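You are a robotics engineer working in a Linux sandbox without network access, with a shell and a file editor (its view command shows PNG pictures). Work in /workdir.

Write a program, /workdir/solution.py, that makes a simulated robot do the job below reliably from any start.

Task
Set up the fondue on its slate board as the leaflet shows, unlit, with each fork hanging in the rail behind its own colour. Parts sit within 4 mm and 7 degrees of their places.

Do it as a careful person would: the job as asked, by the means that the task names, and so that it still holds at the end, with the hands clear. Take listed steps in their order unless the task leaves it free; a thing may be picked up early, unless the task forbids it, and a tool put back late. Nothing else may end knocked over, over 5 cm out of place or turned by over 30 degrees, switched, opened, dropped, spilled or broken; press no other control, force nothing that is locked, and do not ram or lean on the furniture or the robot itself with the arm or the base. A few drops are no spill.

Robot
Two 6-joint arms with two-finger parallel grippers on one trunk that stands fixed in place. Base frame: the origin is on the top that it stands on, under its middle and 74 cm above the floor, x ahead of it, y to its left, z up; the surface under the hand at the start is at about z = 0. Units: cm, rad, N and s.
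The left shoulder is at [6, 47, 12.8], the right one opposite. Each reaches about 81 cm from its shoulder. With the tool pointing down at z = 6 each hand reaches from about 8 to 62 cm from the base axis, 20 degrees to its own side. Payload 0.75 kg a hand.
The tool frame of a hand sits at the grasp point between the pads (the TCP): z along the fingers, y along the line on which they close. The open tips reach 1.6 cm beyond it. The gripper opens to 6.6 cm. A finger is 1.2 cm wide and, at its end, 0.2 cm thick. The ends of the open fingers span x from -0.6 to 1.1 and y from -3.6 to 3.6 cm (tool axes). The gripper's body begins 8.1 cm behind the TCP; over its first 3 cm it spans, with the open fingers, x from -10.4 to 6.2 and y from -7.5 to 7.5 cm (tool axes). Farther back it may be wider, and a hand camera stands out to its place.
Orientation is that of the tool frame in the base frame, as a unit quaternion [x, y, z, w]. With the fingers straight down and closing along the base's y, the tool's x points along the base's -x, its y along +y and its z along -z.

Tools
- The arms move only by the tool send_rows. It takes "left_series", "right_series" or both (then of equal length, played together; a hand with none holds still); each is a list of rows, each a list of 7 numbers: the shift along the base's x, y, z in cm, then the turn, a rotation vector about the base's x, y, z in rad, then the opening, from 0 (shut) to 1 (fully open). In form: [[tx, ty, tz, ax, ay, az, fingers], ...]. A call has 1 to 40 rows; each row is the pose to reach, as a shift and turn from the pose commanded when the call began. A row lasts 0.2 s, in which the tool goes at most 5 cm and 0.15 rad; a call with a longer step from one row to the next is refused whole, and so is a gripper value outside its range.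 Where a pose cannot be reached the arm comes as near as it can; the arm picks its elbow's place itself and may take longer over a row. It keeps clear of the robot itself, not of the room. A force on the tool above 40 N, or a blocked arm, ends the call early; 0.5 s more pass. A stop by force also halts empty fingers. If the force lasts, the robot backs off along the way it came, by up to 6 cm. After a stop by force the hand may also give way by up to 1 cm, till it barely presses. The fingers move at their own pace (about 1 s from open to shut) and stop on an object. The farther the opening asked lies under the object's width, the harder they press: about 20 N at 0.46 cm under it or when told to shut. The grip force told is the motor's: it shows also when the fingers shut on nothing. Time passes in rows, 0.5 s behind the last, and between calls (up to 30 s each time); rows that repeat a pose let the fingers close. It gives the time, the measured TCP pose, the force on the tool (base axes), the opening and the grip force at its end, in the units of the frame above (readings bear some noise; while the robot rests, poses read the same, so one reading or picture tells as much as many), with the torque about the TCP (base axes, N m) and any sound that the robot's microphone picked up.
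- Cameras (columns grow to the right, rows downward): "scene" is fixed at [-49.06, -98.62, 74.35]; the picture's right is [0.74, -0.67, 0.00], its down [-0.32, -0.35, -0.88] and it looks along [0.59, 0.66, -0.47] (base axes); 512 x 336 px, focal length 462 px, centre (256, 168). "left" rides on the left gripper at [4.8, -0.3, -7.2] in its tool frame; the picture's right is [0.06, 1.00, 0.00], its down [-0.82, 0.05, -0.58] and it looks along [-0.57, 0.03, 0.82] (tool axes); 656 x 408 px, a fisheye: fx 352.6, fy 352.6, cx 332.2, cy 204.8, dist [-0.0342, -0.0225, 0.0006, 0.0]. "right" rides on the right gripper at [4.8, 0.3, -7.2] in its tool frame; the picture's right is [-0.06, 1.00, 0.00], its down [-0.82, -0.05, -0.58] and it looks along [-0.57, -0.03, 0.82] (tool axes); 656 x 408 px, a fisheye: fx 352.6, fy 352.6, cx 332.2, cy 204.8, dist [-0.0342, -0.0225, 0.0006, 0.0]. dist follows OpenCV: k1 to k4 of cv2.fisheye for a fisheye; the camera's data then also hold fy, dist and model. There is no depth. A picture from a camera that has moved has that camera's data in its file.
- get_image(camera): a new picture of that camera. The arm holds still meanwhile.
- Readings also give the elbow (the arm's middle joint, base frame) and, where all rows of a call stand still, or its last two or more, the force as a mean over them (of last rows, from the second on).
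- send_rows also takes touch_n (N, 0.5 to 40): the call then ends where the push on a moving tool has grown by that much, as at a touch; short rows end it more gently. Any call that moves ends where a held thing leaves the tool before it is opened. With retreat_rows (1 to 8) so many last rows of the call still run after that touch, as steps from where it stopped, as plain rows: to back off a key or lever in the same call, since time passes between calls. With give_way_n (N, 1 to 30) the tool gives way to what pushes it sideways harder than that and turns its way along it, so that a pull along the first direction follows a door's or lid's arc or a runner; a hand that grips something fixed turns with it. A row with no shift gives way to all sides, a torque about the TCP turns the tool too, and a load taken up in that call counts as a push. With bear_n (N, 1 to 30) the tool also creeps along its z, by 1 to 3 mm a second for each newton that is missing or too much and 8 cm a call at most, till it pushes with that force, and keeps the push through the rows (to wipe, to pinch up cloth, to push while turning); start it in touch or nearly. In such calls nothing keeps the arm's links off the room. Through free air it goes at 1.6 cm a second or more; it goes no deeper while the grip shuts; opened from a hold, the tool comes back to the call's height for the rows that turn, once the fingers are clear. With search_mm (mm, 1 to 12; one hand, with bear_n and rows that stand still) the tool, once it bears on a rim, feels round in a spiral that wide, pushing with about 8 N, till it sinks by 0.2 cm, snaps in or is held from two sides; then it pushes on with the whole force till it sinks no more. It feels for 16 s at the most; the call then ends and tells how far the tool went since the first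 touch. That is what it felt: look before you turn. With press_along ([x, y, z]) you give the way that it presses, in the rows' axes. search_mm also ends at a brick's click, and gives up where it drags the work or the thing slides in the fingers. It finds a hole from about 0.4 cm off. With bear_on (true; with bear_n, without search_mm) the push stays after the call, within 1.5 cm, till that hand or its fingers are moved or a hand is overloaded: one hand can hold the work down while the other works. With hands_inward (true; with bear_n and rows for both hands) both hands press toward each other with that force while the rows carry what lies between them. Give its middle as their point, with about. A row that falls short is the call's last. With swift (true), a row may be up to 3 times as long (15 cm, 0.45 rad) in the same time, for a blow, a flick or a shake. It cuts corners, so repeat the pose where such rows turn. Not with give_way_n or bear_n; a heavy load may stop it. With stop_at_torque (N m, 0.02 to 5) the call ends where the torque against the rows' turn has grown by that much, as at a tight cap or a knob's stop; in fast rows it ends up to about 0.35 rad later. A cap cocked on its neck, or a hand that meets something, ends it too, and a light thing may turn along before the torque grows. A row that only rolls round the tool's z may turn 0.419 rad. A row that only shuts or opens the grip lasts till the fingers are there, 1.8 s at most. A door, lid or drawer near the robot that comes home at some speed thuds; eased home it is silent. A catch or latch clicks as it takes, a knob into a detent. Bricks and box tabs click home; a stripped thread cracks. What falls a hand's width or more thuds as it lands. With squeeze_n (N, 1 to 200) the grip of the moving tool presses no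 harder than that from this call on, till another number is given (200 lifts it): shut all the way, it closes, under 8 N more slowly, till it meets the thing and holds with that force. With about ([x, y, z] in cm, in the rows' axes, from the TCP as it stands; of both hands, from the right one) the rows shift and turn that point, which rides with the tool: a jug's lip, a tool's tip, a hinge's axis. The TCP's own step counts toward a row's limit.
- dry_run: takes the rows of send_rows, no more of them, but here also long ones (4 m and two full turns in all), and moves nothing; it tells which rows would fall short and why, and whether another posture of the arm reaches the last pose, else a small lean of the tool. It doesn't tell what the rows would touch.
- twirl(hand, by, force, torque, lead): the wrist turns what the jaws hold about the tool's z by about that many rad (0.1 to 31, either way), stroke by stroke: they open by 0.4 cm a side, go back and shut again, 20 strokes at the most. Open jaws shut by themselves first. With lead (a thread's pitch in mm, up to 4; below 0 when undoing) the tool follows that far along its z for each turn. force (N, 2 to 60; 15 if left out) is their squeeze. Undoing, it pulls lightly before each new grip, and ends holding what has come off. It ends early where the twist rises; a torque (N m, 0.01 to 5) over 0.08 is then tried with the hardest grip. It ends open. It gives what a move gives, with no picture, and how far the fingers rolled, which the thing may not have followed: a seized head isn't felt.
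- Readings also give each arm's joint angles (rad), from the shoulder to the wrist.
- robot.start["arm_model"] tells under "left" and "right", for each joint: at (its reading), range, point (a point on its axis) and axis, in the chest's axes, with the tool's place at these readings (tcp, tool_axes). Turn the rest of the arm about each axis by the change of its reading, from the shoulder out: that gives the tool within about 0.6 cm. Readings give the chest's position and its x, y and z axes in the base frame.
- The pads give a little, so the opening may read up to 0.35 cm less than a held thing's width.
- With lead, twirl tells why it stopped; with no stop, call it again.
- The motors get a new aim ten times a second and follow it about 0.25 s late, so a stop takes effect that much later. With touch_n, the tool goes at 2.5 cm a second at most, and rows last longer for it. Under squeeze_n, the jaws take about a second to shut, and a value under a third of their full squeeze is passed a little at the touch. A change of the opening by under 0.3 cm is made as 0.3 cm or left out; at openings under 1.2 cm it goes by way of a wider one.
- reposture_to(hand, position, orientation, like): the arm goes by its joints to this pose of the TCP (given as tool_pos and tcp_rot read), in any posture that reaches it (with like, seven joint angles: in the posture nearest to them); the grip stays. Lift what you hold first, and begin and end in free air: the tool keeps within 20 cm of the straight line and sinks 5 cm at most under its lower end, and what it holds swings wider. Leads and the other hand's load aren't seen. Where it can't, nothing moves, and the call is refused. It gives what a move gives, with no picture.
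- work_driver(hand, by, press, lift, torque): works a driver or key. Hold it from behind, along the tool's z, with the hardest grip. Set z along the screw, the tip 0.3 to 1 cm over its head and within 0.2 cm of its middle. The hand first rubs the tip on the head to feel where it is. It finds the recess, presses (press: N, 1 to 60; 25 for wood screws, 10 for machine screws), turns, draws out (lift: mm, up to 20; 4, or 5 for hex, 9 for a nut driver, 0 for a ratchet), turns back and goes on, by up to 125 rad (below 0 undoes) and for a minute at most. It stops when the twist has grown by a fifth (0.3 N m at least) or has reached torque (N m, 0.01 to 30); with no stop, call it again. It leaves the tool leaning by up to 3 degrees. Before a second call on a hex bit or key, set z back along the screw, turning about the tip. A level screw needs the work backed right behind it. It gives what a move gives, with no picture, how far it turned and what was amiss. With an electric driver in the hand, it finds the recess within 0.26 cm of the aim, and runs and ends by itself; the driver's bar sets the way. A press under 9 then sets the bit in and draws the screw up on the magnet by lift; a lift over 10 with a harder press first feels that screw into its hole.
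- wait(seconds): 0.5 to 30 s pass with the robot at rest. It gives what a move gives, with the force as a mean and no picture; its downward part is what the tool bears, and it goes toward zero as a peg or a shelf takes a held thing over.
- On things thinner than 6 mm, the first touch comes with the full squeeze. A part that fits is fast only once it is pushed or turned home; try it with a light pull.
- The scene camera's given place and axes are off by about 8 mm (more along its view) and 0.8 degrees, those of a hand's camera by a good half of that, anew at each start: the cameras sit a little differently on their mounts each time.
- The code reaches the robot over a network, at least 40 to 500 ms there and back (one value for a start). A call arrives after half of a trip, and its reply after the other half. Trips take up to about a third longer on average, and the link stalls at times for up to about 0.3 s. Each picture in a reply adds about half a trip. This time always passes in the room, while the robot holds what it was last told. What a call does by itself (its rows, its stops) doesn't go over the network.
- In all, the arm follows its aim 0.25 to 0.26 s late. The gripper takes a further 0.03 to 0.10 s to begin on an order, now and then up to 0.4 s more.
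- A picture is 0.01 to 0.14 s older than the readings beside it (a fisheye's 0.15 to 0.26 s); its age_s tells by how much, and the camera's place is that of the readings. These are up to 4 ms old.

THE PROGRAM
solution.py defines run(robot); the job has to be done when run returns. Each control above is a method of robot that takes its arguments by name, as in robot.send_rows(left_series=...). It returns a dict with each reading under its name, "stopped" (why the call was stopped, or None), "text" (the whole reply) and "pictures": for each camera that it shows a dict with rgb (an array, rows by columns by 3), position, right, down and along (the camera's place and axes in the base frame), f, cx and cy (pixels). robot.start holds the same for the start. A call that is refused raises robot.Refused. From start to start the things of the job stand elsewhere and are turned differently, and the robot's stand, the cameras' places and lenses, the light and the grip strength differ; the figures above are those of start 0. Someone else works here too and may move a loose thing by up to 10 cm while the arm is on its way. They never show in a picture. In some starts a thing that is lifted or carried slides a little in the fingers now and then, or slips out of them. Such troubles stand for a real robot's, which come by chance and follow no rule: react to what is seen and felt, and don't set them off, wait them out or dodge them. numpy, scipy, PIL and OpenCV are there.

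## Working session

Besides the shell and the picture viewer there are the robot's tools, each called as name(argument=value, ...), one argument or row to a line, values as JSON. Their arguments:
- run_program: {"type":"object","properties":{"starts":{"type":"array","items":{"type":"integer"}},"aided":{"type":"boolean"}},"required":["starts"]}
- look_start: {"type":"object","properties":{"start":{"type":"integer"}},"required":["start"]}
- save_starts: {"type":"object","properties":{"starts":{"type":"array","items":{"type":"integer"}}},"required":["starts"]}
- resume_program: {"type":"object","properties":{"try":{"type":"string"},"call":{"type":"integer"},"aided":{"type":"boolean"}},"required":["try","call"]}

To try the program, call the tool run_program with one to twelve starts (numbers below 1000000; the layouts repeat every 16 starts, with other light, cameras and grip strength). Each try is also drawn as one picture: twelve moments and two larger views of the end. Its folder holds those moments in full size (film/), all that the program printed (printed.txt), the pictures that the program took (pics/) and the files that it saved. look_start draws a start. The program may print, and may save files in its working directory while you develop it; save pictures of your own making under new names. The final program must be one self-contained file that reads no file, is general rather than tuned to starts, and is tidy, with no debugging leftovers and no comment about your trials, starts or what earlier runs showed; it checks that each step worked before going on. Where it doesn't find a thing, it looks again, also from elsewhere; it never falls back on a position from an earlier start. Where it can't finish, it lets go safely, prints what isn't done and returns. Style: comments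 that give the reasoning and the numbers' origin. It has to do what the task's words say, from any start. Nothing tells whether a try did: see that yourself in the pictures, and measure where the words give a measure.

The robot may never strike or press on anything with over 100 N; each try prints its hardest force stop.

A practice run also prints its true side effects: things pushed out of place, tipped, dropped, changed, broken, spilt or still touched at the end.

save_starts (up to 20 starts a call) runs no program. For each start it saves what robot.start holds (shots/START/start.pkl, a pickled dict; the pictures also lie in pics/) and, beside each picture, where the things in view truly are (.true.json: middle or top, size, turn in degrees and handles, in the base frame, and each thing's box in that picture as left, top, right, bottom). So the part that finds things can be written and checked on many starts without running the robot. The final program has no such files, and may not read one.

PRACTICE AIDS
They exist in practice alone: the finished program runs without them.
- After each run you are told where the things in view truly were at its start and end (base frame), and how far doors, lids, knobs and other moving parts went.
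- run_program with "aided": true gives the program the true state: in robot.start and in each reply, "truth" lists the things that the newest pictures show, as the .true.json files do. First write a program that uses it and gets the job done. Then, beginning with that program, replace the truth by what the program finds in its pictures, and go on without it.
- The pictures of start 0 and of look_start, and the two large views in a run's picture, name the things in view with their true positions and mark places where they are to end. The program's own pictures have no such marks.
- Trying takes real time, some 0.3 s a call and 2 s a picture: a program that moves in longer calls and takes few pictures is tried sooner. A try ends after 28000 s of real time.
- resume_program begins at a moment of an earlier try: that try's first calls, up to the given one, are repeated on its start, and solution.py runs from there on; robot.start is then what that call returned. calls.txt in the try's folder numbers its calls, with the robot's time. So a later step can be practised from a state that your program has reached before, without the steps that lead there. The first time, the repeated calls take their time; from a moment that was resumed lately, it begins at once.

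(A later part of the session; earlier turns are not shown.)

```bash
cd /workdir && cat src/40_arm.py src/50_bench.py
```

```text
# ---------------------------------------------------------------------------------------------
# An arm: its calibration, its bulk, and how it is moved
# ---------------------------------------------------------------------------------------------

FULL_OPENING = 6.6
ROW_SHIFT, ROW_TURN = 4.0, 0.13  # per row; send_rows allows 5 cm and 0.15 rad
BLOCKED_LAG = 1.9                # twice as much as friction holds a sinking hand back
ROWS_PER_CALL = 20               # keeps a call's whole turn under half a circle
TRAVEL_REACH = 58.3              # shoulder to wrist; a long move may overshoot by 2 cm, and must not stretch the arm
HEAVY_REACH = 55.5               # beyond it the elbow's friction under the pot reads as over 20 N even at rest

# The hand as balls in the tool's frame (a finger's y counts from its gripping face), from the
# task's figures and side views of the gripper: slide, camera, motor, bracket and wrist.
FINGER_BALLS = np.array([(0.1, 0.2, 1.3, 0.27), (0.7, 0.2, 1.3, 0.27), (0.0, 0.4, 0.5, 0.5), (0.75, 0.4, 0.5, 0.5),
                         (-0.1, 0.7, -0.8, 0.8), (0.8, 0.7, -0.8, 0.8), (0.3, 1.1, -2.6, 1.5), (0.3, 2.2, -5.2, 2.5)])
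PALM_BALLS = np.array([(0.3, -5.2, -8.8, 2.7), (0.3, -1.8, -8.8, 2.7), (0.3, 1.8, -8.8, 2.7), (0.3, 5.2, -8.8, 2.7),
                       (5.0, 0, -7.9, 1.7), (-1.5, 0, -12, 3.6), (1.0, 0, -16, 3.8), (0, 0, -20, 3.8),
                       (-5.5, 0, -12.5, 2.5), (-8.6, 0, -11.5, 3.0)])
FOREARM_BALLS = 5


def finger_balls(opening):
    finger = FINGER_BALLS + (0, opening / 2, 0, 0)
    return np.vstack([finger, finger * (1, -1, 1, 1)])


class Arm:
    # What is calibrated, with its expected size: six joint zeros (the wrist's make up the "2 to 6
    # degrees"), the shoulder's place, and the camera's turn and shift on its mount.
    ERROR_SIZES = np.array([0.025, 0.01, 0.01, 0.07, 0.05, 0.05, 0.7, 0.7, 0.2] + [0.006] * 3 + [0.6] * 3)

    def __init__(self, robot, side):
        start = robot.start
        self.robot, self.side, self.other = robot, side, None
        shoulder = np.add(start["arm_model"][side]["point"][1], start["chest position"])
        self.as_read = Chain(shoulder, 1 if side == "right" else -1, np.zeros(6))
        self.load, self.hold = None, None  # the thing in the hand, and its pose in the tool's frame
        self.held_width = 0.0             # the opening when it was gripped
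        self.at_part = False              # whether its fingers stand round a part that it does not hold
        self.read(start)
        self.command, self.grip = self.reading, 1.0
        self.slack = np.zeros(6)  # how far each joint is reckoned to stick behind its command
        picture, camera = start["pictures"][side], np.eye(4)
        camera[:3] = np.stack([picture[key] for key in ("right", "down", "along", "position")], 1)
        self.given_mount = to_pose(to_step(inv(self.reading) @ camera))
        self.set_errors(np.zeros(15))
        self.parked = self.as_read.joints(shift(*shoulder + (20, 0, 17)) @ aimed(0.0, 0.0))  # high, at its own side

    def set_errors(self, errors):
        self.errors = errors
        self.chain = Chain(self.as_read.shoulder + errors[6:9], self.as_read.sense, errors[:6])
        self.mount = self.given_mount @ to_pose(errors[9:])

    def read(self, reply):
        self.reading = shift(*reply[self.side + "_tool_pos"])
        self.reading[:3, :3] = Rotation.from_quat(reply[self.side + "_tcp_rot"]).as_matrix()
        self.q = self.as_read.joints(self.reading)  # finer than the joints' own 1.5 mrad steps
        self.overstretched = reply[self.side + "_joint angles"][3] < ELBOW_CRANK + 0.05
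        self.opening = reply[self.side + "_grip_width"]
        if self.load:
            self.load.pose = self.tool @ self.hold

    @property
    def tool(self):
        """Where the tool truly is."""
        return self.chain.tool(self.q)

    @property
    def aim(self):
        """Where it has been sent, the joints' sticking allowed for."""
        return self.chain.tool(self.as_read.joints(self.command) - self.slack)

    @property
    def friction(self):
        """How far a joint's command has to lead before it moves: three quarters of what slow moves
        show, so that making up for it never overshoots. The shoulder's grows with its load."""
        reach = np.linalg.norm((point(self.reading, (0, 0, -HAND)) - self.as_read.shoulder)[:2])
        return np.array([0.0018, 0.002 + 0.00018 * reach, 0.005, 0.0015, 0.002, 0.0005])

    @property
    def lag(self):
        """How far the tool stands above its aim. Friction makes up to 1 cm of it, the rest is a push."""
        return self.reading[2, 3] - self.command[2, 3]

    def camera(self, q):
        return self.chain.tool(q) @ self.mount

    def bearing(self, place):
        return np.arctan2(place[1] - self.chain.shoulder[1], place[0] - self.chain.shoulder[0])

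    def balls(self, q, opening=None, loaded=True):
        """The bulk of forearm, hand and load."""
        _, wrist, tool = self.chain.frames(q)
        sets = [carry(wrist, np.array([(0, 0, -6.0 * (i + 1), 3.6) for i in range(FOREARM_BALLS)])),
                carry(tool, finger_balls(self.opening if opening is None else opening)), carry(tool, PALM_BALLS)]
        if loaded and self.load:
            sets.append(carry(tool @ self.hold, self.load.balls))
        return np.concatenate(sets, -2)

    def upper_balls(self, q):
        return carry(self.chain.frames(q)[0], np.array([(-2, 0, -d, 4.5) for d in (6, 13, 20, 27)]))

    def send(self, commands):
        """Play commanded poses, one a row."""
        for i in range(0, len(commands), ROWS_PER_CALL):
            batch = np.array(commands[i:i + ROWS_PER_CALL])
            rows = np.c_[batch[:, :3, 3] - self.command[:3, 3], to_step(batch @ inv(self.command))[:, :3],
                         np.full(len(batch), self.grip)]
            try:
                reply = self.robot.send_rows(**{self.side + "_series": rows.tolist()})
            except self.robot.Refused as refusal:
                raise Trouble(f"a move was refused: {refusal}")
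            self.read(reply)
            self.other.read(reply)
            for step in np.diff(self.as_read.joints(np.concatenate([self.command[None], batch])), axis=0):
                self.slack = np.clip(self.slack + step, -self.friction, self.friction)
            self.command = batch[-1]
            lag = to_step(inv(self.reading) @ self.command)
            # Friction and the pot's weight explain up to 4 cm and 0.1 rad of lag; more is a push.
            stopped = (reply["stopped"] or "short" in reply["text"]
                       or np.linalg.norm(lag[3:]) > 5.5 or np.linalg.norm(lag[:3]) > 0.2)
            if stopped:
                self.command = self.reading
            if self.load and self.opening < 0.4 * self.held_width:
                part, self.load = self.load, None
                part.lost, part.fallen = True, True
                raise Trouble(f"the {part.name} has slipped out")
            if stopped:
                raise Trouble(f"the {self.side} arm was stopped")

    def rows_needed(self, poses):
        """The steps from each pose to the next, and the number of rows up to each pose."""
        steps = to_step(inv(poses[:-1]) @ poses[1:])
        rows = np.maximum(np.linalg.norm(steps[:, 3:], axis=1) / ROW_SHIFT, np.linalg.norm(steps[:, :3], axis=1) / ROW_TURN)
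        if self.load and self.load.heavy:
            # Under 1.2 rad the loaded elbow's friction reads as over 40 N on the tool, unless it bends slowly.
            rows = np.maximum(rows, abs(np.diff(np.minimum(self.as_read.joints(poses)[:, 2], 1.2))) / 0.03)
        return steps, np.r_[0, np.cumsum(rows + 1e-9)]

    def play(self, poses, pace):
        """Go through finely spaced commands, easing in and out."""
        poses = np.concatenate([self.command[None], poses])
        steps, rows = self.rows_needed(poses)
        count = int(np.ceil(rows[-1] / pace))
        speeds = np.r_[0.35, 0.7, np.ones(count - 2), 0.7, 0.35] if count > 1 else np.ones(1)
        where = np.interp(np.cumsum(speeds) / speeds.sum() * rows[-1], rows, np.arange(len(rows)))
        index = np.minimum(where.astype(int), len(steps) - 1)
        self.send(poses[index] @ to_pose(steps[index] * (where - index)[:, None]))

    def drawn_in(self, poses, reach=TRAVEL_REACH):
        wrists = point(poses, (0, 0, -HAND)) - self.as_read.shoulder
        excess = np.maximum(np.linalg.norm(wrists, axis=-1, keepdims=True) - reach, 0)
        return shift(*(-excess * unit(wrists)).T) @ poses

    def follow(self, path, pace=1.0):
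        """Travel through free air along a path of joint readings. The robot takes each call's rows
        about 1.5 % amiss, so after each call the command is reckoned anew from the reading."""
        poses = self.drawn_in(self.as_read.tool(path))
        calls = np.ceil(self.rows_needed(poses)[1][-1] / pace / (ROWS_PER_CALL - 4))
        for piece in np.array_split(poses[1:], min(calls, len(poses) - 1)):
            self.play(piece, pace)
            self.command = self.as_read.tool(self.q + self.slack)

    def bend_elbow(self):
        """An elbow that has snapped through straight only comes back by its joints."""
        goal = self.drawn_in(self.reading)
        try:
            self.read(self.robot.reposture_to(hand=self.side, position=goal[:3, 3].tolist(),
                                              orientation=Rotation.from_matrix(goal[:3, :3]).as_quat().tolist(),
                                              like=np.insert(self.as_read.joints(goal), 2, 0.0).tolist()))
        except self.robot.Refused as refusal:
            raise Trouble(f"a move was refused: {refusal}")
        self.command = self.reading

    def straight(self, start, end):
        """Joint readings along the straight way between two true poses."""
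        step = to_step(inv(start) @ end)
        count = 2 + int(max(np.linalg.norm(step[3:]), np.linalg.norm(step[:3]) * 20))
        return self.chain.joints(start @ to_pose(np.linspace(0, 1, count)[:, None] * step))

    def steer(self, aim):
        """Go to a new aim on a straight line; joints that have to turn back get their lead at once."""
        path = self.straight(self.aim, aim)
        if joint_room(path[-1]) < min(-0.12, joint_room(path[0])) or np.abs(np.diff(path, axis=0)).max() > 1:
            raise Trouble(f"the {self.side} arm is at the end of its reach")
        way = path[-1] - path[0]
        lead = self.slack + np.minimum(abs(way) / 0.003, 1) * (np.sign(way) * self.friction - self.slack)
        self.play(self.as_read.tool(path[1:] + lead), pace=0.5)

    def nudge(self, offset):
        self.steer(shift(*offset) @ self.aim)

    def miss(self, goal, frame):
        """The turn and shift (world axes) that would bring a frame riding on the tool to its goal."""
        now = self.tool @ frame
        return to_step(goal @ inv(now))[:3], goal[:3, 3] - now[:3, 3]

    def correct(self, frame, twist, offset):
        """Add a turn about that frame's origin and a shift to the aim."""
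        pivot = (self.aim @ frame)[:3, 3]
        self.steer(to_pose([*twist, *pivot + offset]) @ shift(*-pivot) @ self.aim)

    def settle(self, goal, frame=np.eye(4), across=0.06, height=0.2, angle=0.015, tries=12):
        """Bring a frame on the tool to its goal. The joints stick up to 1 cm short of their aim, so
        what is missing is added to the aim until the readings agree. Returns whether they do."""
        for _ in range(tries):
            twist, offset = self.miss(goal, frame)
            turned, level = np.linalg.norm(twist) < angle, abs(offset[2]) < height
            if turned and level and np.linalg.norm(offset[:2]) < across:
                return True
            if self.lag > BLOCKED_LAG and offset[2] < 0:
                break
            self.correct(frame, twist * (0.0 if turned else 0.7), offset * (0.85, 0.85, 0.3 if level else 0.85))
        return False

    def glide(self, start, goal, steps, frame=np.eye(4)):
        """Go along a line in steps, each of which also makes up for the error of the one before."""
        for waypoint in np.linspace(start, goal, steps + 1)[1:]:
            twist, offset = self.miss(waypoint, frame)
            if self.lag > BLOCKED_LAG and offset[2] < 0:
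                raise Trouble(f"the {self.side} hand has come down on something")
            self.correct(frame, 0.6 * twist, offset)

    def set_opening(self, width):
        """The fingers need about a second for their whole way, and may begin 0.5 s late."""
        self.grip = float(np.clip(width / FULL_OPENING, 0, 1))
        self.send([self.command] * (2 + int(abs(width - self.opening) * 0.7)))

    def picture(self):
        self.send([self.command])  # a picture is up to 0.26 s old, so the arm has to rest first
        return View(self.robot.get_image(camera=self.side)["pictures"][self.side], self)


# ---------------------------------------------------------------------------------------------
# The bench: what stands where, and how a hand gets about without touching it
# ---------------------------------------------------------------------------------------------

TABLE = Solid((-200, -200, -9), (200, 200, 0))
ROBOT_SOLIDS = [tube(4.8, 0, 90),  # the trunk, and each arm's foot plate and column
                *(tube(radius, 0, top, x=6, y=y) for radius, top in ((10.8, 1.2), (6.5, 9)) for y in (47, -47))]
TRAVEL_MARGIN = 3.0  # on the move the tool trails and sags by up to 2 cm
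DETOURS = ((0, 0), (5, 0), (10, 0), (16, 4), (3, 10), (12, 12), (22, 12))  # up, and back toward the shoulder


class Bench:
    def __init__(self, robot):
        self.arms = left, right = Arm(robot, "left"), Arm(robot, "right")
        left.other, right.other = right, left
        self.board = Thing("board", board_shape, BOARD_SOLIDS, level=RAIL_TOP)
        self.board.niches = [np.eye(4)]  # where it was
        self.rest = Thing("fork rest", rest_shape, level=0.5, period=PI, patches=("wood", grid(span(8.4, 4.2), (-2, 2), [0.6])), least_credit=0.45,
                          solids=[Solid((-12.2, -6.2, 0), (12.2, 6.2, 0.6)),
                                  *(Solid((-12.2, y - 0.5, 0), (12.2, y + 0.5, 1.3)) for y in (-5.2, 5.2))])
        self.leaflet = Thing("leaflet", leaflet_shape, [Solid((-21, -1, -15), (21, 30, 0), pose=LEAFLET_FACE)], level=0.5,
                             patches=("steel", apply(LEAFLET_FACE, grid((-18, -3, 2, 18), (3, 7), [0]))))
        self.leaflet.headings = span(0.7, 0.02) - PI / 2  # it faces the reader
        self.parts = the_parts()
        self.things = [self.board, self.rest, self.leaflet, *self.parts]
        # Until the table has been surveyed: the rail's height everywhere, and a leaflet anywhere beyond x = 42.
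        self.unexplored = [Solid((-9, -99, 0), (99, 99, RAIL_TOP)),
                           Solid((0, -99, 0), (40, 99, 30), pose=shift(x=42) @ turn("y", PI / 6))]

    def standing(self):
        return [thing for thing in self.things if thing.pose is not None and not thing.fallen]

    def solids(self, without=()):
        things = [t for t in self.standing() if t not in without]
        return [TABLE, *ROBOT_SOLIDS] + [solid.at(t.pose) for t in things for solid in t.solids]

    def riders(self, support):
        """The parts that are on the board, or on the fork rest."""
        if support not in (self.board, self.rest) or support.pose is None:
            return []
        return [part for part in self.parts if part.pose is not None and not self.holder(part) and part.pose[2, 3] > 1
                and (abs(point(inv(support.pose), part.pose[:3, 3])[:2]) < support.solids[0].high[:2]).all()]

    def put(self, thing, pose):
        """Note where a thing has been found. What is on it has moved with it."""
        if thing.pose is not None and 0 < thing.period < 2 * PI and lean(pose) < 0.1:
            change = heading(pose) - heading(thing.pose)
            pose = pose @ turn("z", wrap(change, thing.period) - change)
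        for part in self.riders(thing):
            part.pose = pose @ inv(thing.pose) @ part.pose
        thing.pose, thing.lost, thing.fallen, thing.vain_searches = pose, False, False, 0

    def lose(self, part):
        """A part is not where it was: it has been moved, or else what it is on."""
        part.lost = True
        for support in (self.board, self.rest):
            support.lost |= part in self.riders(support)

    def could_rest(self, thing, pose):
        """Whether a part would neither float there nor be sunk in something."""
        if not isinstance(thing, Part) or any(np.allclose(pose, self.board.pose @ niche) for niche in thing.niches):
            return True
        cores = thing.balls * (1, 1, 1, 0)
        room, usual = gap(carry(pose, cores), self.solids([thing])), gap(carry(thing.lyings[0], cores), [TABLE])
        return room > 0.3 and (room < usual + 0.9 or self.rest.lost)

    def holder(self, part):
        return next((arm for arm in self.arms if arm.load is part), None)

    def exposed(self, thing, pose):
        """A thing's shape less the samples that other things hide, found by probing along the sight lines."""
        solids = [solid.at(t.pose) for t in self.standing() for solid in t.solids
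                  if t is not thing and np.linalg.norm((t.pose - pose)[:2, 3]) < 25]
        ranges = np.geomspace(0.5, 14, 24)[:, None]

        def shape(eye):
            outline = thing.shape_at(pose)(eye)
            places = apply(pose, outline[:, :3])
            rays = np.c_[unit(point(pose, eye) - places), np.full(len(places), 0.05)]
            return outline[gap(np.pad(places, ((0, 0), (0, 1)))[:, None] + rays[:, None] * ranges, solids) > 0]
        return shape

    def clearance(self, arm, q):
        """The free space round an arm and its load, for each of a stack of postures."""
        balls, upper = arm.balls(q), arm.upper_balls(q)
        other = np.vstack([arm.other.balls(arm.other.q), arm.other.upper_balls(arm.other.q)])
        return np.minimum.reduce([gap(balls, self.solids([arm.load]) + self.unexplored),
                                  gap_between(np.concatenate([balls, upper], -2), other),
                                  gap_between(balls[..., FOREARM_BALLS:, :], upper)])

    def backed_off(self, arm, q, up, back):
        tool = arm.chain.tool(q)
        bearing = arm.bearing(point(tool, (0, 0, -HAND)))
        there = shift(-back * np.cos(bearing), -back * np.sin(bearing), up) @ tool
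        there = arm.drawn_in(there, HEAVY_REACH if arm.load and arm.load.heavy else TRAVEL_REACH)
        return np.clip(arm.chain.joints(there), JOINT_LOW, JOINT_HIGH)

    def path_through(self, arm, stops):
        """Joint readings through the stops, about 1.5 cm apart."""
        legs = [np.linspace(a, b, 2 + int(effort(a, b) / 1.5))[1:] for a, b in zip(stops, stops[1:])]
        path = np.vstack([stops[0], *legs])
        if arm.load and arm.load.keep_level:
            tools = arm.chain.tool(path)
            wanted = np.einsum("nij,nj->ni", tools[:, :3, :3], unit(np.linspace(*tools[[0, -1], 2, :3], len(path))))
            wrists = tools @ shift(z=-HAND)
            for _ in range(2):
                righting = Rotation.from_rotvec(np.cross(wanted, UP))
                wrists[:, :3, :3], wanted = righting.as_matrix() @ wrists[:, :3, :3], righting.apply(wanted)
            level = arm.chain.joints(wrists @ shift(z=HAND))
            path = np.clip(path + wrap(level - path), np.minimum(JOINT_LOW, path), np.maximum(JOINT_HIGH, path))
        return path

    def route(self, arm, goal):
        """The shortest way, straight or by backed-off postures, that keeps the margin; else one found by chance.
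        Near its ends a way only has to gain room steadily."""
        ends = [[self.backed_off(arm, q, *detour) for detour in DETOURS] for q in (arm.q, goal)]
        ways = [(arm.q, a, b, goal) for a, b in itertools.product(*ends)]
        ways += [(arm.q, a, arm.parked, b, goal) for a, b in itertools.product(ends[0][::2], ends[1][::2])]
        ways.sort(key=lambda stops: sum(map(effort, stops, stops[1:])))
        by_chance = ((arm.q, *(self.backed_off(arm, q, *CHANCE.uniform(0, (22, reach))) for q, reach in
                               ((arm.q, 12), (CHANCE.uniform(0, 1, 6) * (goal - arm.q) + arm.q, 28), (goal, 12))), goal)
                     for _ in range(100))
        best, best_lack = None, TRAVEL_MARGIN / 2
        for stops in itertools.chain(ways, by_chance):
            path = self.path_through(arm, stops)
            room = self.clearance(arm, path)
            gone = np.r_[0, np.cumsum(effort(path[:-1], path[1:]))]
            need = np.minimum(np.minimum(room[0] + 0.15 * gone, room[-1] + 0.15 * (gone[-1] - gone)), TRAVEL_MARGIN)
            lack = ((need - room) * TRAVEL_MARGIN / np.maximum(need, 1.0)).max()
            if lack < 0.4:
                return path
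            if lack < best_lack:
                best, best_lack = path, lack
        return best

    def travel(self, arm, goal):
        path = self.route(arm, goal)
        if path is None:
            raise Trouble(f"the {arm.side} arm finds no free way")
        arm.follow(path, pace=0.7 if arm.load else 1.0)

    def park(self, arm):
        if effort(arm.q, arm.parked) > 8:
            self.travel(arm, arm.parked)

    def viewpoints(self, arm, target, distances, elevations, rolls, margin=TRAVEL_MARGIN):
        """Free postures from which the camera looks at a point. The picture spans 0.03 to 1.2 rad off
        the tool's z, and from 0.45 rad on the fingers hide its sides; the point is put at 0.35 or 0.6."""
        azimuth, distance, elevation, roll, off = grid(BEARINGS, distances, elevations, rolls, (0.35, 0.6)).T
        q = arm.chain.joints(shift(*target) @ aimed(azimuth, PI / 2 - elevation) @ turn("z", roll) @ shift(z=-distance)
                             @ turn("y", off) @ shift(*-arm.mount[:3, 3]))
        q = q[joint_room(q) > 0]
        return q[self.clearance(arm, q) > margin]
```

```bash
cd /workdir && cat src/60_calibration.py src/65_eyes.py
```

```text
# ---------------------------------------------------------------------------------------------
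# Calibration on the board
# ---------------------------------------------------------------------------------------------

BOARD_VIEWS = 8  # for each arm; with them its 15 errors are known well enough for about 2 mm
Sighting = collections.namedtuple("Sighting", "view camera_on_board weights")


def weighted(fit):
    """A matrix that turns a fitted pose's error into standard deviations. No fit counts as better
    than 0.1 degrees and 0.3 mm, which is as well as the arm's model holds."""
    covariance = inv(fit.information + 1e-3 * np.eye(6)) + np.diag([0.0017] * 3 + [0.03] * 3) ** 2
    return np.linalg.cholesky(inv(covariance)).T


def find_rail(view):
    """The board's pose as it appears in a picture. The rail's row of colours is unlike anything else."""
    for guess in spot(rail_shape, np.eye(4), RAIL_TOP, np.arange(0, 2 * PI, 0.05), flat_slopes([view], RAIL_TOP)):
        fit = Fit(rail_shape, guess, [view], (0.1, 0.1, 0.1, 3, 3, 3))
        if fit.count > 110 and fit.match > 0.7:
            return fit.pose
    return None


class Calibration:
    """Finds the arms' errors and the board's place that best explain all sightings of the board.
    The fingers' place in the pictures ties each camera to its tool."""

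    def __init__(self, bench):
        self.bench, self.sightings, self.fingers, self.cost = bench, [], {}, 0.0
        self.jumps = []  # the sightings just before which someone has moved the board
        # The unknowns: both arms' errors, the board's x, y and heading, and their change at each jump.
        self.values = np.r_[np.zeros(30), bench.board.pose[:2, 3], heading(bench.board.pose)]

    def views(self, arm):
        return [s.view for s in self.sightings if s.view.arm is arm]

    def add(self, view):
        """Look for the board near where it should appear, then in the whole picture."""
        doubt = 0.16 if len(self.views(view.arm)) < 3 else 0.05
        turns = grid(span(doubt, 0.011), span(doubt, 0.011), span(doubt, 0.04))
        poses = view.pose @ to_pose(np.c_[turns, 0 * turns]) @ inv(view.pose) @ self.bench.board.pose
        for near in (True, False):
            guess = best_of(board_shape, poses, [view]) if near else find_rail(view)
            fit = guess is not None and Fit(board_shape, guess, [view], (0.1, 0.1, 0.1, 3, 3, 3))
            if fit and fit.count > 100 and fit.match > 0.6:
                self.sightings.append(Sighting(view, inv(fit.pose) @ view.pose, weighted(fit)))
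                self.solve()
                return
        note('calib view rejected')  #DEV

    def add_fingers(self, arm):
        views = self.views(arm)
        view = views[-1].of_tool(np.mean([view.rgb for view in views], 0))
        shape = fingers_shape(view.opening)
        guess = best_of(shape, shift(*grid(span(1.2, 0.1), span(1.2, 0.1), span(1.2, 0.3)).T), [view])
        self.fingers[arm] = inv(view.pose) @ Fit(shape, guess, [view], (1e-4,) * 3 + (0.5,) * 3).pose
        self.solve()

    def misfit(self, values, jumps):
        """Puts these values to use, and returns what they leave unexplained, in standard deviations."""
        moved = np.arange(len(self.sightings))[:, None] >= [0, *jumps]
        x, y, angle = (moved @ values[30:].reshape(-1, 3)).T
        boards, rows = shift(x, y) @ turn("z", angle), []
        self.bench.board.pose = boards[-1]
        for arm, errors in zip(self.bench.arms, values[:30].reshape(2, -1)):
            arm.set_errors(errors)
            rows.append(errors / Arm.ERROR_SIZES)
            own = [(s.view.q, *s[1:], board) for s, board in zip(self.sightings, boards) if s.view.arm is arm]
            if own:
                q, camera_on_board, weights, board = map(np.array, zip(*own))
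                rows.append(np.einsum("nij,nj->ni", weights, to_step(camera_on_board @ inv(arm.camera(q)) @ board)).ravel())
            if arm in self.fingers:
                rows.append((arm.mount @ self.fingers[arm])[:3, 3] / 0.02)
        return np.concatenate(rows)

    def adjusted(self, jumps):
        values = np.pad(self.values, (0, 3 * (len(jumps) - len(self.jumps))))
        sizes = np.r_[Arm.ERROR_SIZES, Arm.ERROR_SIZES, np.tile((1, 1, 0.05), 1 + len(jumps))]
        for loss in ("linear", "soft_l1"):
            result = least_squares(self.misfit, values, x_scale=sizes, loss=loss, f_scale=2.0, ftol=1e-3, args=(jumps,))
            values = result.x
        return result.cost + 15 * len(jumps), jumps, values  # a jump has to explain far more than chance would

    def solve(self):
        """A sighting's six figures add about 3 to the cost. If one adds much more, the board may have been moved."""
        trials = [self.adjusted(self.jumps)]
        if trials[0][0] > self.cost + 15:
            trials += [self.adjusted([*self.jumps, i]) for i in range(1, len(self.sightings)) if i not in self.jumps]
        self.cost, self.jumps, self.values = min(trials, key=lambda trial: trial[0])
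        return np.sqrt(np.mean(self.misfit(self.values, self.jumps) ** 2))

    def tour(self, arm, count):
        """Look at the board from postures that differ from each other as much as possible."""
        bench, visited = self.bench, [arm.q] + [view.q for view in self.views(arm)]
        bench.park(arm.other)
        for _ in range(2 * count):
            known = len(self.views(arm))
            if known >= count:
                return
            q = bench.viewpoints(arm, point(bench.board.pose, (0, 2, 5)), (25, 32), np.radians([35, 50, 65, 80]),
                                 span(0.7, 0.7), margin=6.0 if known < 3 else 4.0)
            q = q[point(inv(bench.board.pose) @ arm.camera(q), (0, 0, 0))[:, 1] < 16]  # not from far behind the rail
            if not len(q):
                break
            apart = np.linalg.norm((q[:, None] - np.array(visited)) * (1.5, 2, 1.5, 1, 1.5, 0.5), axis=-1).min(1)
            visited.append(q[np.argmax(apart)])
            path = bench.route(arm, visited[-1])
            if path is not None:
                arm.follow(path)
                self.add(arm.picture())
        raise Trouble(f"the {arm.side} camera did not see the board often enough")


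# ---------------------------------------------------------------------------------------------
# Finding things
# ---------------------------------------------------------------------------------------------

# High views for the left arm (the right one mirrors them): the TCP's x, y, z and the tool's azimuth.
# The camera looks outward from under the hand, so together they cover the table from the shoulders on.
BOARD_LOOKOUTS = ((30, 10, 30, -0.2), (36, 26, 32, -0.9), (20, 10, 32, 0.0), (34, 40, 33, 0.0))
TABLE_LOOKOUTS = ((17, 13, 31, -1.2), (12, 31, 31, -1.3), (29, 29, 34, -0.7), (36, 44, 34, -0.3), (19, 37, 31, -0.6), (21, 48, 31, 0.1))


class Eyes:
    def __init__(self, bench):
        self.bench = bench
        self.used = []  # where pictures have been taken from since the last step that worked

    def look_out(self, arm, lookout):
        x, y, z, azimuth = np.multiply(lookout, (1, -arm.chain.sense, 1, -arm.chain.sense))
        self.bench.park(arm.other)
        arm.grip = 1.0
        self.bench.travel(arm, np.clip(arm.chain.joints(shift(x, y, z) @ aimed(azimuth, 0.0)), JOINT_LOW, JOINT_HIGH))
        return arm.picture()

    def find_board(self):
        for lookout, arm in itertools.product(BOARD_LOOKOUTS, self.bench.arms):
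            view = self.look_out(arm, lookout)
            pose = find_rail(view)
            if pose is not None:
                self.bench.board.pose = shift(*point(pose, (0, 0, 6))[:2]) @ turn("z", heading(pose))
                return view
        raise Trouble("the board is nowhere in sight")

    def calibrate(self):
        """One arm looks before and after the other, so that a move of the board between them shows."""
        view = self.find_board()
        calibration = Calibration(self.bench)
        calibration.add(view)
        for arm, count in ((view.arm, BOARD_VIEWS - 2), (view.arm.other, BOARD_VIEWS), (view.arm, BOARD_VIEWS)):
            calibration.tour(arm, count)
        for arm in self.bench.arms:
            calibration.add_fingers(arm)
        if calibration.solve() > 2.5:
            raise Trouble("the pictures of the board do not agree")
        self.bench.board.lost = False

    def paint_share(self, thing, pose, views):
        """The share of a thing's patches that are nearer in tint to its own paint than to any other."""
        if not thing.patches:
            return 1.0
        paint, places = thing.patches
        found = [view.colours(apply(pose, places)[None]) for view in views]
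        tints = tint(np.vstack([colours[seen] for colours, seen in found]))
        if not len(tints):
            return 0.0
        # Gloss and shade change a paint's saturation more than its hue, so strong tints are levelled.
        levelled = lambda t: t / (np.linalg.norm(t, axis=-1, keepdims=True) + 0.15)
        own = levelled(tint(PAINT[paint]))
        names = COLOURS if isinstance(thing, Fork) and pose[2, 3] > RAIL_TOP else PAINT  # only forks stand on the rail
        rivals = [r for r in levelled(tint(np.array([PAINT[name] for name in names]))) if np.linalg.norm(r - own) > 0.28]
        apart = np.linalg.norm(levelled(tints)[:, None] - np.array([own, *rivals]), axis=-1)
        return np.mean(apart.argmin(1) == 0)

    def fit_near(self, thing, views, guess, reach, twist, samples=40, rise=0.02, tip=0.005, turning=0.1):
        """Fit a resting thing within that distance and turn of a guess; rise and tip are the doubts
        about its height and its lean. The fit's credit (0 to 1) says how sure it is; it is cut where
        fewer than so many samples are in sight, since a few edges match easily by chance."""
        shape, steps = self.bench.exposed(thing, guess), span(reach, max(0.1, reach / 10))
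        stacks = [shift(*grid(steps, steps).T) @ swivelled(guess, a) for a in span(twist if thing.period else 0, 0.05)]
        start = np.concatenate(stacks)[np.argmax([scores(shape, poses, views) for poses in stacks])]
        fit = Fit(shape, start, views, (tip, tip, turning if thing.period else 1e-4, 0.5, 0.5, rise))
        fit.credit = fit.match * min(self.paint_share(thing, fit.pose, views) / 0.6, 1) * min(fit.count / samples, 1)
        fit.views = views  #DEV
        return fit

    def search(self, thing, views, flats, strictness=0.0):
        """Look for a thing in its niches, then anywhere in these pictures. Returns whether it was found."""
        fits, board = [], self.bench.board.pose
        for lying in [None, *thing.lyings]:
            if lying is None:
                guesses = [board @ niche for niche in thing.niches
                           if thing.pose is not None and np.linalg.norm((board @ niche - thing.pose)[:2, 3]) < 3]
            else:
                level = round(point(lying, thing.level * UP)[2], 2)
                if level not in flats:
                    flats[level] = flat_slopes(views, level)
                guesses = spot(thing.shape, lying, level, thing.headings, flats[level], 8)
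            fits += itertools.islice(self.try_out(thing, guesses, views), 3)
            fits.sort(key=lambda fit: -fit.credit)
            if fits and fits[0].credit > 0.8:
                break
        if thing.handled:
            fits += self.try_askew(thing, [fit.pose for fit in fits[:2]], views)
        best = max(fits, key=lambda fit: fit.credit, default=None)
        if best: shown('search ' + thing.name, thing, best, best.views, quiet=best.credit > thing.least_credit + 0.1 and len(_LOG['views']) < 40 or best.credit < thing.least_credit - 0.15)  #DEV
        if best and best.credit > min(thing.least_credit + strictness, 0.8):
            self.bench.put(thing, best.pose)
        return not thing.lost

    def best_views(self, thing, pose, views, count=2):
        """The pictures that show a thing best, and how many samples of its outline they should hold at least."""
        edges = apply(pose, thing.shape(point(inv(pose), (0, 0, 500)))[:, :3])
        merit = [view.sees(edges).mean() / np.linalg.norm(view.eye - edges.mean(0)) for view in views]
        best = [views[i] for i in np.argsort(merit)[::-1][:count]]
        return best, 0.6 * len(best) * len(edges)

    def try_out(self, thing, guesses, views):
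        """Fit each guess that has the right colour and is possible, or might be so askew."""
        for guess in guesses:
            near, samples = self.best_views(thing, guess, views)
            rests = self.bench.could_rest(thing, guess)
            if self.paint_share(thing, guess, near) < 0.3 or not (rests or thing.handled):
                continue
            if thing.period and 1 < thing.level < RAIL_TOP:  # handle, legs and lugs lie off the level that was searched
                guess = best_turn(thing.shape, guess, near, thing.period / 2)
            fit = self.fit_near(thing, near, guess, 5.0 if thing is self.bench.leaflet else 0.4, 0.05, samples)
            fit.credit *= 1.0 if rests else 0.8
            yield fit

    def try_askew(self, part, level_poses, views):
        """A part that has left the hand may lean on something, and a fork may be rolled over or
        mistaken end for end. With that much freedom a fit has to be a little better to count."""
        if isinstance(part, Fork):
            pivot = shift(z=HANDLE_END / 2)
            guesses = [pose @ pivot @ turn("y", a) @ turn("z", b) for pose in level_poses if lean(pose) > 1
                       for a in (0, PI) for b in (0, PI / 2)]
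        else:
            pivot = shift(z=part.level)
            guesses = spot_rim(self.best_views(part, part.pose, views, 3)[0], part.solids[0].radii[1] - 0.1,
                               part.pose[:3, 3], self.bench.solids([part]), 5)
        for guess in guesses:
            guess = guess @ inv(pivot)
            near, samples = self.best_views(part, guess, views, 3)
            for size in (1.0, 0.4):
                steps = size * CHANCE.uniform(-1, 1, (1000, 6)) * (0.2, 0.2, 0, 0.6, 0.6, 0.6)
                guess = best_of(part.shape, guess @ pivot @ to_pose(np.vstack([0 * steps[0], steps])) @ inv(pivot), near)
                if part.period and not isinstance(part, Fork):
                    guess = best_turn(part.shape, guess, near, part.period / 2)
            fit = self.fit_near(part, near, guess, 0.2, 0.0, samples, rise=0.5, tip=0.05)
            if fit.pose[2, 3] + 3 * lean(fit.pose) < 0.6:  # there is nothing so low to lean on
                fit = self.fit_near(part, near, shift(*fit.pose[:2, 3]) @ turn("z", heading(fit.pose)), 0.2, 0.0, samples)
            fit.credit -= 0.03
            yield fit

    def survey(self):
        """Look for the things that are lost: closely where they were last, then over the whole table,
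        then again from elsewhere. A poor match counts only when there is no better. What three such searches do not find is given up."""
        views, arms = [], [arm for arm in self.bench.arms if not arm.load]
        lost = [thing for thing in self.bench.things if thing.lost and not thing.given_up]
        lost.sort(key=lambda thing: thing.least_credit)  # what is easily mistaken comes when the rest is known
        for lookouts, strictness in (((), 0.18), (TABLE_LOOKOUTS, 0.09), (BOARD_LOOKOUTS, 0.0)):
            if lost:
                views += [self.look_out(arm, lookout) for arm in arms for lookout in lookouts]
            for thing in lost:
                if thing.pose is not None and not lookouts:
                    views += self.look_round(arms, thing)
            flats = {}
            lost = [thing for thing in lost if not (views and self.search(thing, views, flats, strictness))]
        for thing in lost:
            thing.vain_searches += 1

    def look_round(self, arms, thing):
        """Pictures from above of where a thing was last, or has fallen; by the nearer arm if it can.
        Two may tell nothing of the height of a long thing, so what may lie askew gets three."""
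        views, place = [], thing.pose[:3, 3] * (1, 1, not thing.fallen) + 2 * UP
        for arm in sorted(3 * list(arms), key=lambda arm: np.linalg.norm(arm.chain.shoulder - place)):
            if len(views) < 2 + thing.handled:
                self.bench.park(arm.other)
                views += self.look_at(arm, thing, [place, *place + ring_of_balls(8, 0, 0, 6)[:, :3]], 27, 1.1, earlier=views)
        if thing in self.bench.riders(self.bench.board) and not self.bench.board.lost:
            for view in views:
                self.register(view)
        return views

    def confirm(self, part, view):
        """Measure a part from close by before it is gripped: someone may have moved it."""
        if isinstance(part, Fork) and lean(part.pose) < 0.5:
            fit = self.fit_near(part, [view], part.pose, 0.3, 0.0, rise=0.1, tip=0.02, turning=0.01)
            # A handle's width tells its distance less well than the place of its hole does.
            was, now = (point(pose, 3 * UP) - view.eye for pose in (part.pose, fit.pose))
            fit.pose = shift(*unit(now) * np.linalg.norm(was) - now) @ fit.pose
        else:
            fit = self.fit_near(part, [view], part.pose, 1.0, 0.1, rise=0.05)
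        shown('confirm', part, fit, [view])  #DEV
        if (fit.credit if isinstance(part, Fork) else fit.match * min(fit.count / 40, 1)) < 0.5:  # from close by steel mirrors any colour
            self.bench.lose(part)
            raise Trouble(f"the {part.name} is not where it was")
        part.pose = fit.pose

    def register(self, view, landmark=None):
        """Correct a picture's pose by the board in it (or by a seated part), which takes out the
        calibration's last millimetres. Returns whether that shows where it should."""
        board = self.bench.board
        thing, pose = (landmark, board.pose @ landmark.seat) if landmark else (board, board.pose)
        fit = Fit(self.bench.exposed(thing, pose), pose, [view], (0.005,) * 3 + (0.2,) * 3)
        good = (fit.match - 0.45) * fit.count > 5 and np.linalg.norm((fit.pose - pose)[:2, 3]) < 0.7
        if not good or fit.match < 0.6 or np.linalg.norm((fit.pose - pose)[:3, 3]) > 0.5: shown('register', thing, fit, [view])  #DEV
        if good:
            view.place(pose @ inv(fit.pose) @ view.pose)
        return bool(good)

    def hidden(self, arm, q, thing, target):
        """From which of these postures a point on a thing is out of the picture, or behind something else."""
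        cameras = arm.camera(q)
        x, y, z = point(inv(cameras), target).T
        eyes, which = np.unique(cameras[:, :3, 3].round(1), axis=0, return_inverse=True)
        probes = np.pad(target + (eyes - target)[:, None] * np.linspace(0.1, 0.9, 16)[:, None], ((0, 0), (0, 0), (0, 1)))
        room = np.minimum(gap(probes, self.bench.solids([thing])),
                          gap_between(probes, arm.other.balls(arm.other.q, loaded=False)))
        fingers = carry(arm.chain.tool(q), finger_balls(FULL_OPENING))
        room = np.minimum(room[which.ravel()], gap_between(probes[which.ravel()], fingers))
        return (room < 0.3) | (abs(np.arctan2(x, z)) > 0.85) | (abs(np.arctan2(y, z)) > 0.56)

    def look_at(self, arm, thing, targets, distance, elevation, keep_clear=None, earlier=()):
        """Take a picture of some points at a thing (aiming at the first) from as nearly that distance and elevation
        as can be had, across the earlier pictures, and not from where looking has been in vain."""
        bench = self.bench
        arm.grip, arm.opening = 1.0, FULL_OPENING
        q = bench.viewpoints(arm, targets[0], distance * np.array([1, 1.25, 1.6, 2.0]), elevation + span(0.3, 0.3), span(2.8, 0.7))
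        if keep_clear is not None:
            q = q[gap_between(arm.balls(q), keep_clear) > TRAVEL_MARGIN]
        eyes = arm.camera(q)[:, :3, 3]
        sight = unit(eyes - targets[0])
        cost = np.linalg.norm(eyes - targets[0], axis=1) / distance
        for view in earlier:  # the error of a crossing grows as its sight lines close up
            cost /= np.maximum(abs(unit(sight[:, :2]) @ unit(np.cross(UP, view.eye - targets[0]))[:2]), 0.15)
        for eye in self.used:
            cost += 0.5 * (np.linalg.norm(eyes - eye, axis=1) < 5)
        hidden = [self.hidden(arm, q, thing, target) for target in targets]
        cost += (2 * abs(np.arcsin(sight[:, 2]) - elevation) + 3 * hidden[0] + 5 * np.mean(hidden, 0)
                 + 0.05 / (joint_room(q) + 0.1) + effort(q, arm.q) / 300)
        for i in np.argsort(cost)[:40:8]:
            path = bench.route(arm, q[i])
            if path is not None:
                note('    view', len(q), cost[i], np.array(hidden)[:, i].astype(int), np.linalg.norm(eyes[i] - targets[0]).round(), np.arcsin(sight[i, 2]), np.degrees(np.arctan2(sight[i, 1], sight[i, 0])).round(), q[i, 5].round(1))  #DEV
                arm.follow(path)
                self.used.append(eyes[i])
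                return [arm.picture()]
        return []

    def measure_hold(self, arm, views):
        """Find how the load sits in the hand. The pads fix it along their closing line (the tool's y),
        but it may have slid across that line or swung about it."""
        part = arm.load
        shape, fits = self.bench.exposed(part, part.pose), []
        grip = inv(arm.hold)
        pinch = shift(*point(grip, PINCH)) @ turn("z", np.arctan2(-grip[0, 1], grip[1, 1]))  # in the part's frame
        for swing, slide in ((0.06, 0.2), (0.4, 1.0)):
            steps = grid(span(swing / 3, 0.03), span(swing, 0.02), [0], span(slide, 0.2), [0], span(slide / 2, 0.2))
            start = best_of(shape, part.pose @ pinch @ to_pose(steps) @ inv(pinch), views)
            if isinstance(part, Fork):
                start = best_of(shape, start @ shift(z=span(0.6 + slide, 0.1)), views)
            elif part.period:
                start = best_turn(shape, Fit(shape, start, views, (0.05, 0.05, 0.01, 0.3, 0.3, 0.3)).pose, views, 0.25)
            fits.append(Fit(shape, start, views, (0.05, 0.05, part.heading_doubt, 0.3, 0.3, 0.3)))
            if fits[-1].match > 0.7:
                break
        fit = fits[-1] if fits[-1].match > fits[0].match + 0.03 else fits[0]
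        shown('hold', part, fit, views)  #DEV
        pinched = gap(carry(inv(fit.pose) @ arm.tool, finger_balls(arm.opening)), part.solids) < 0.6
        whole = not isinstance(part, Fork) or Fit(shaft_shape, fit.pose, views, (1e-3,) * 6).match > 0.52
        if fit.match < 0.45 or fit.count < 40 or not (pinched and whole):
            raise Trouble(f"the {part.name} is not seen in the hand")
        part.pose, arm.hold = fit.pose, inv(arm.tool) @ fit.pose

    def inspect(self, part, goal, views):
        """Measure a part that has been let go, and return whether it is home; it may have caught on its
        seat's rim. Depth is told poorly, so it counts as home if that explains the pictures about as well."""
        shape = self.bench.exposed(part, part.pose)
        start = best_of(shape, shift(z=np.linspace(0, (goal - part.pose)[2, 3], 5)) @ part.pose, views)
        free = Fit(shape, start, views, (0.03, 0.03, part.heading_doubt, 0.2, 0.2, 0.2))
        home = Fit(shape, goal @ turn("z", heading(inv(goal) @ free.pose)), views, (0.003, 0.003, part.heading_doubt, 0.08, 0.08, 0.01))
        fit = home if home.match > free.match - 0.06 else free
        note('    free', free.match, to_step(inv(goal) @ free.pose).round(2), 'home', home.match, len(views))  #DEV
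        shown('inspect', part, fit, views)  #DEV
        part.pose, part.lost = fit.pose, fit.match < 0.45
        return fit is home and not part.lost
```

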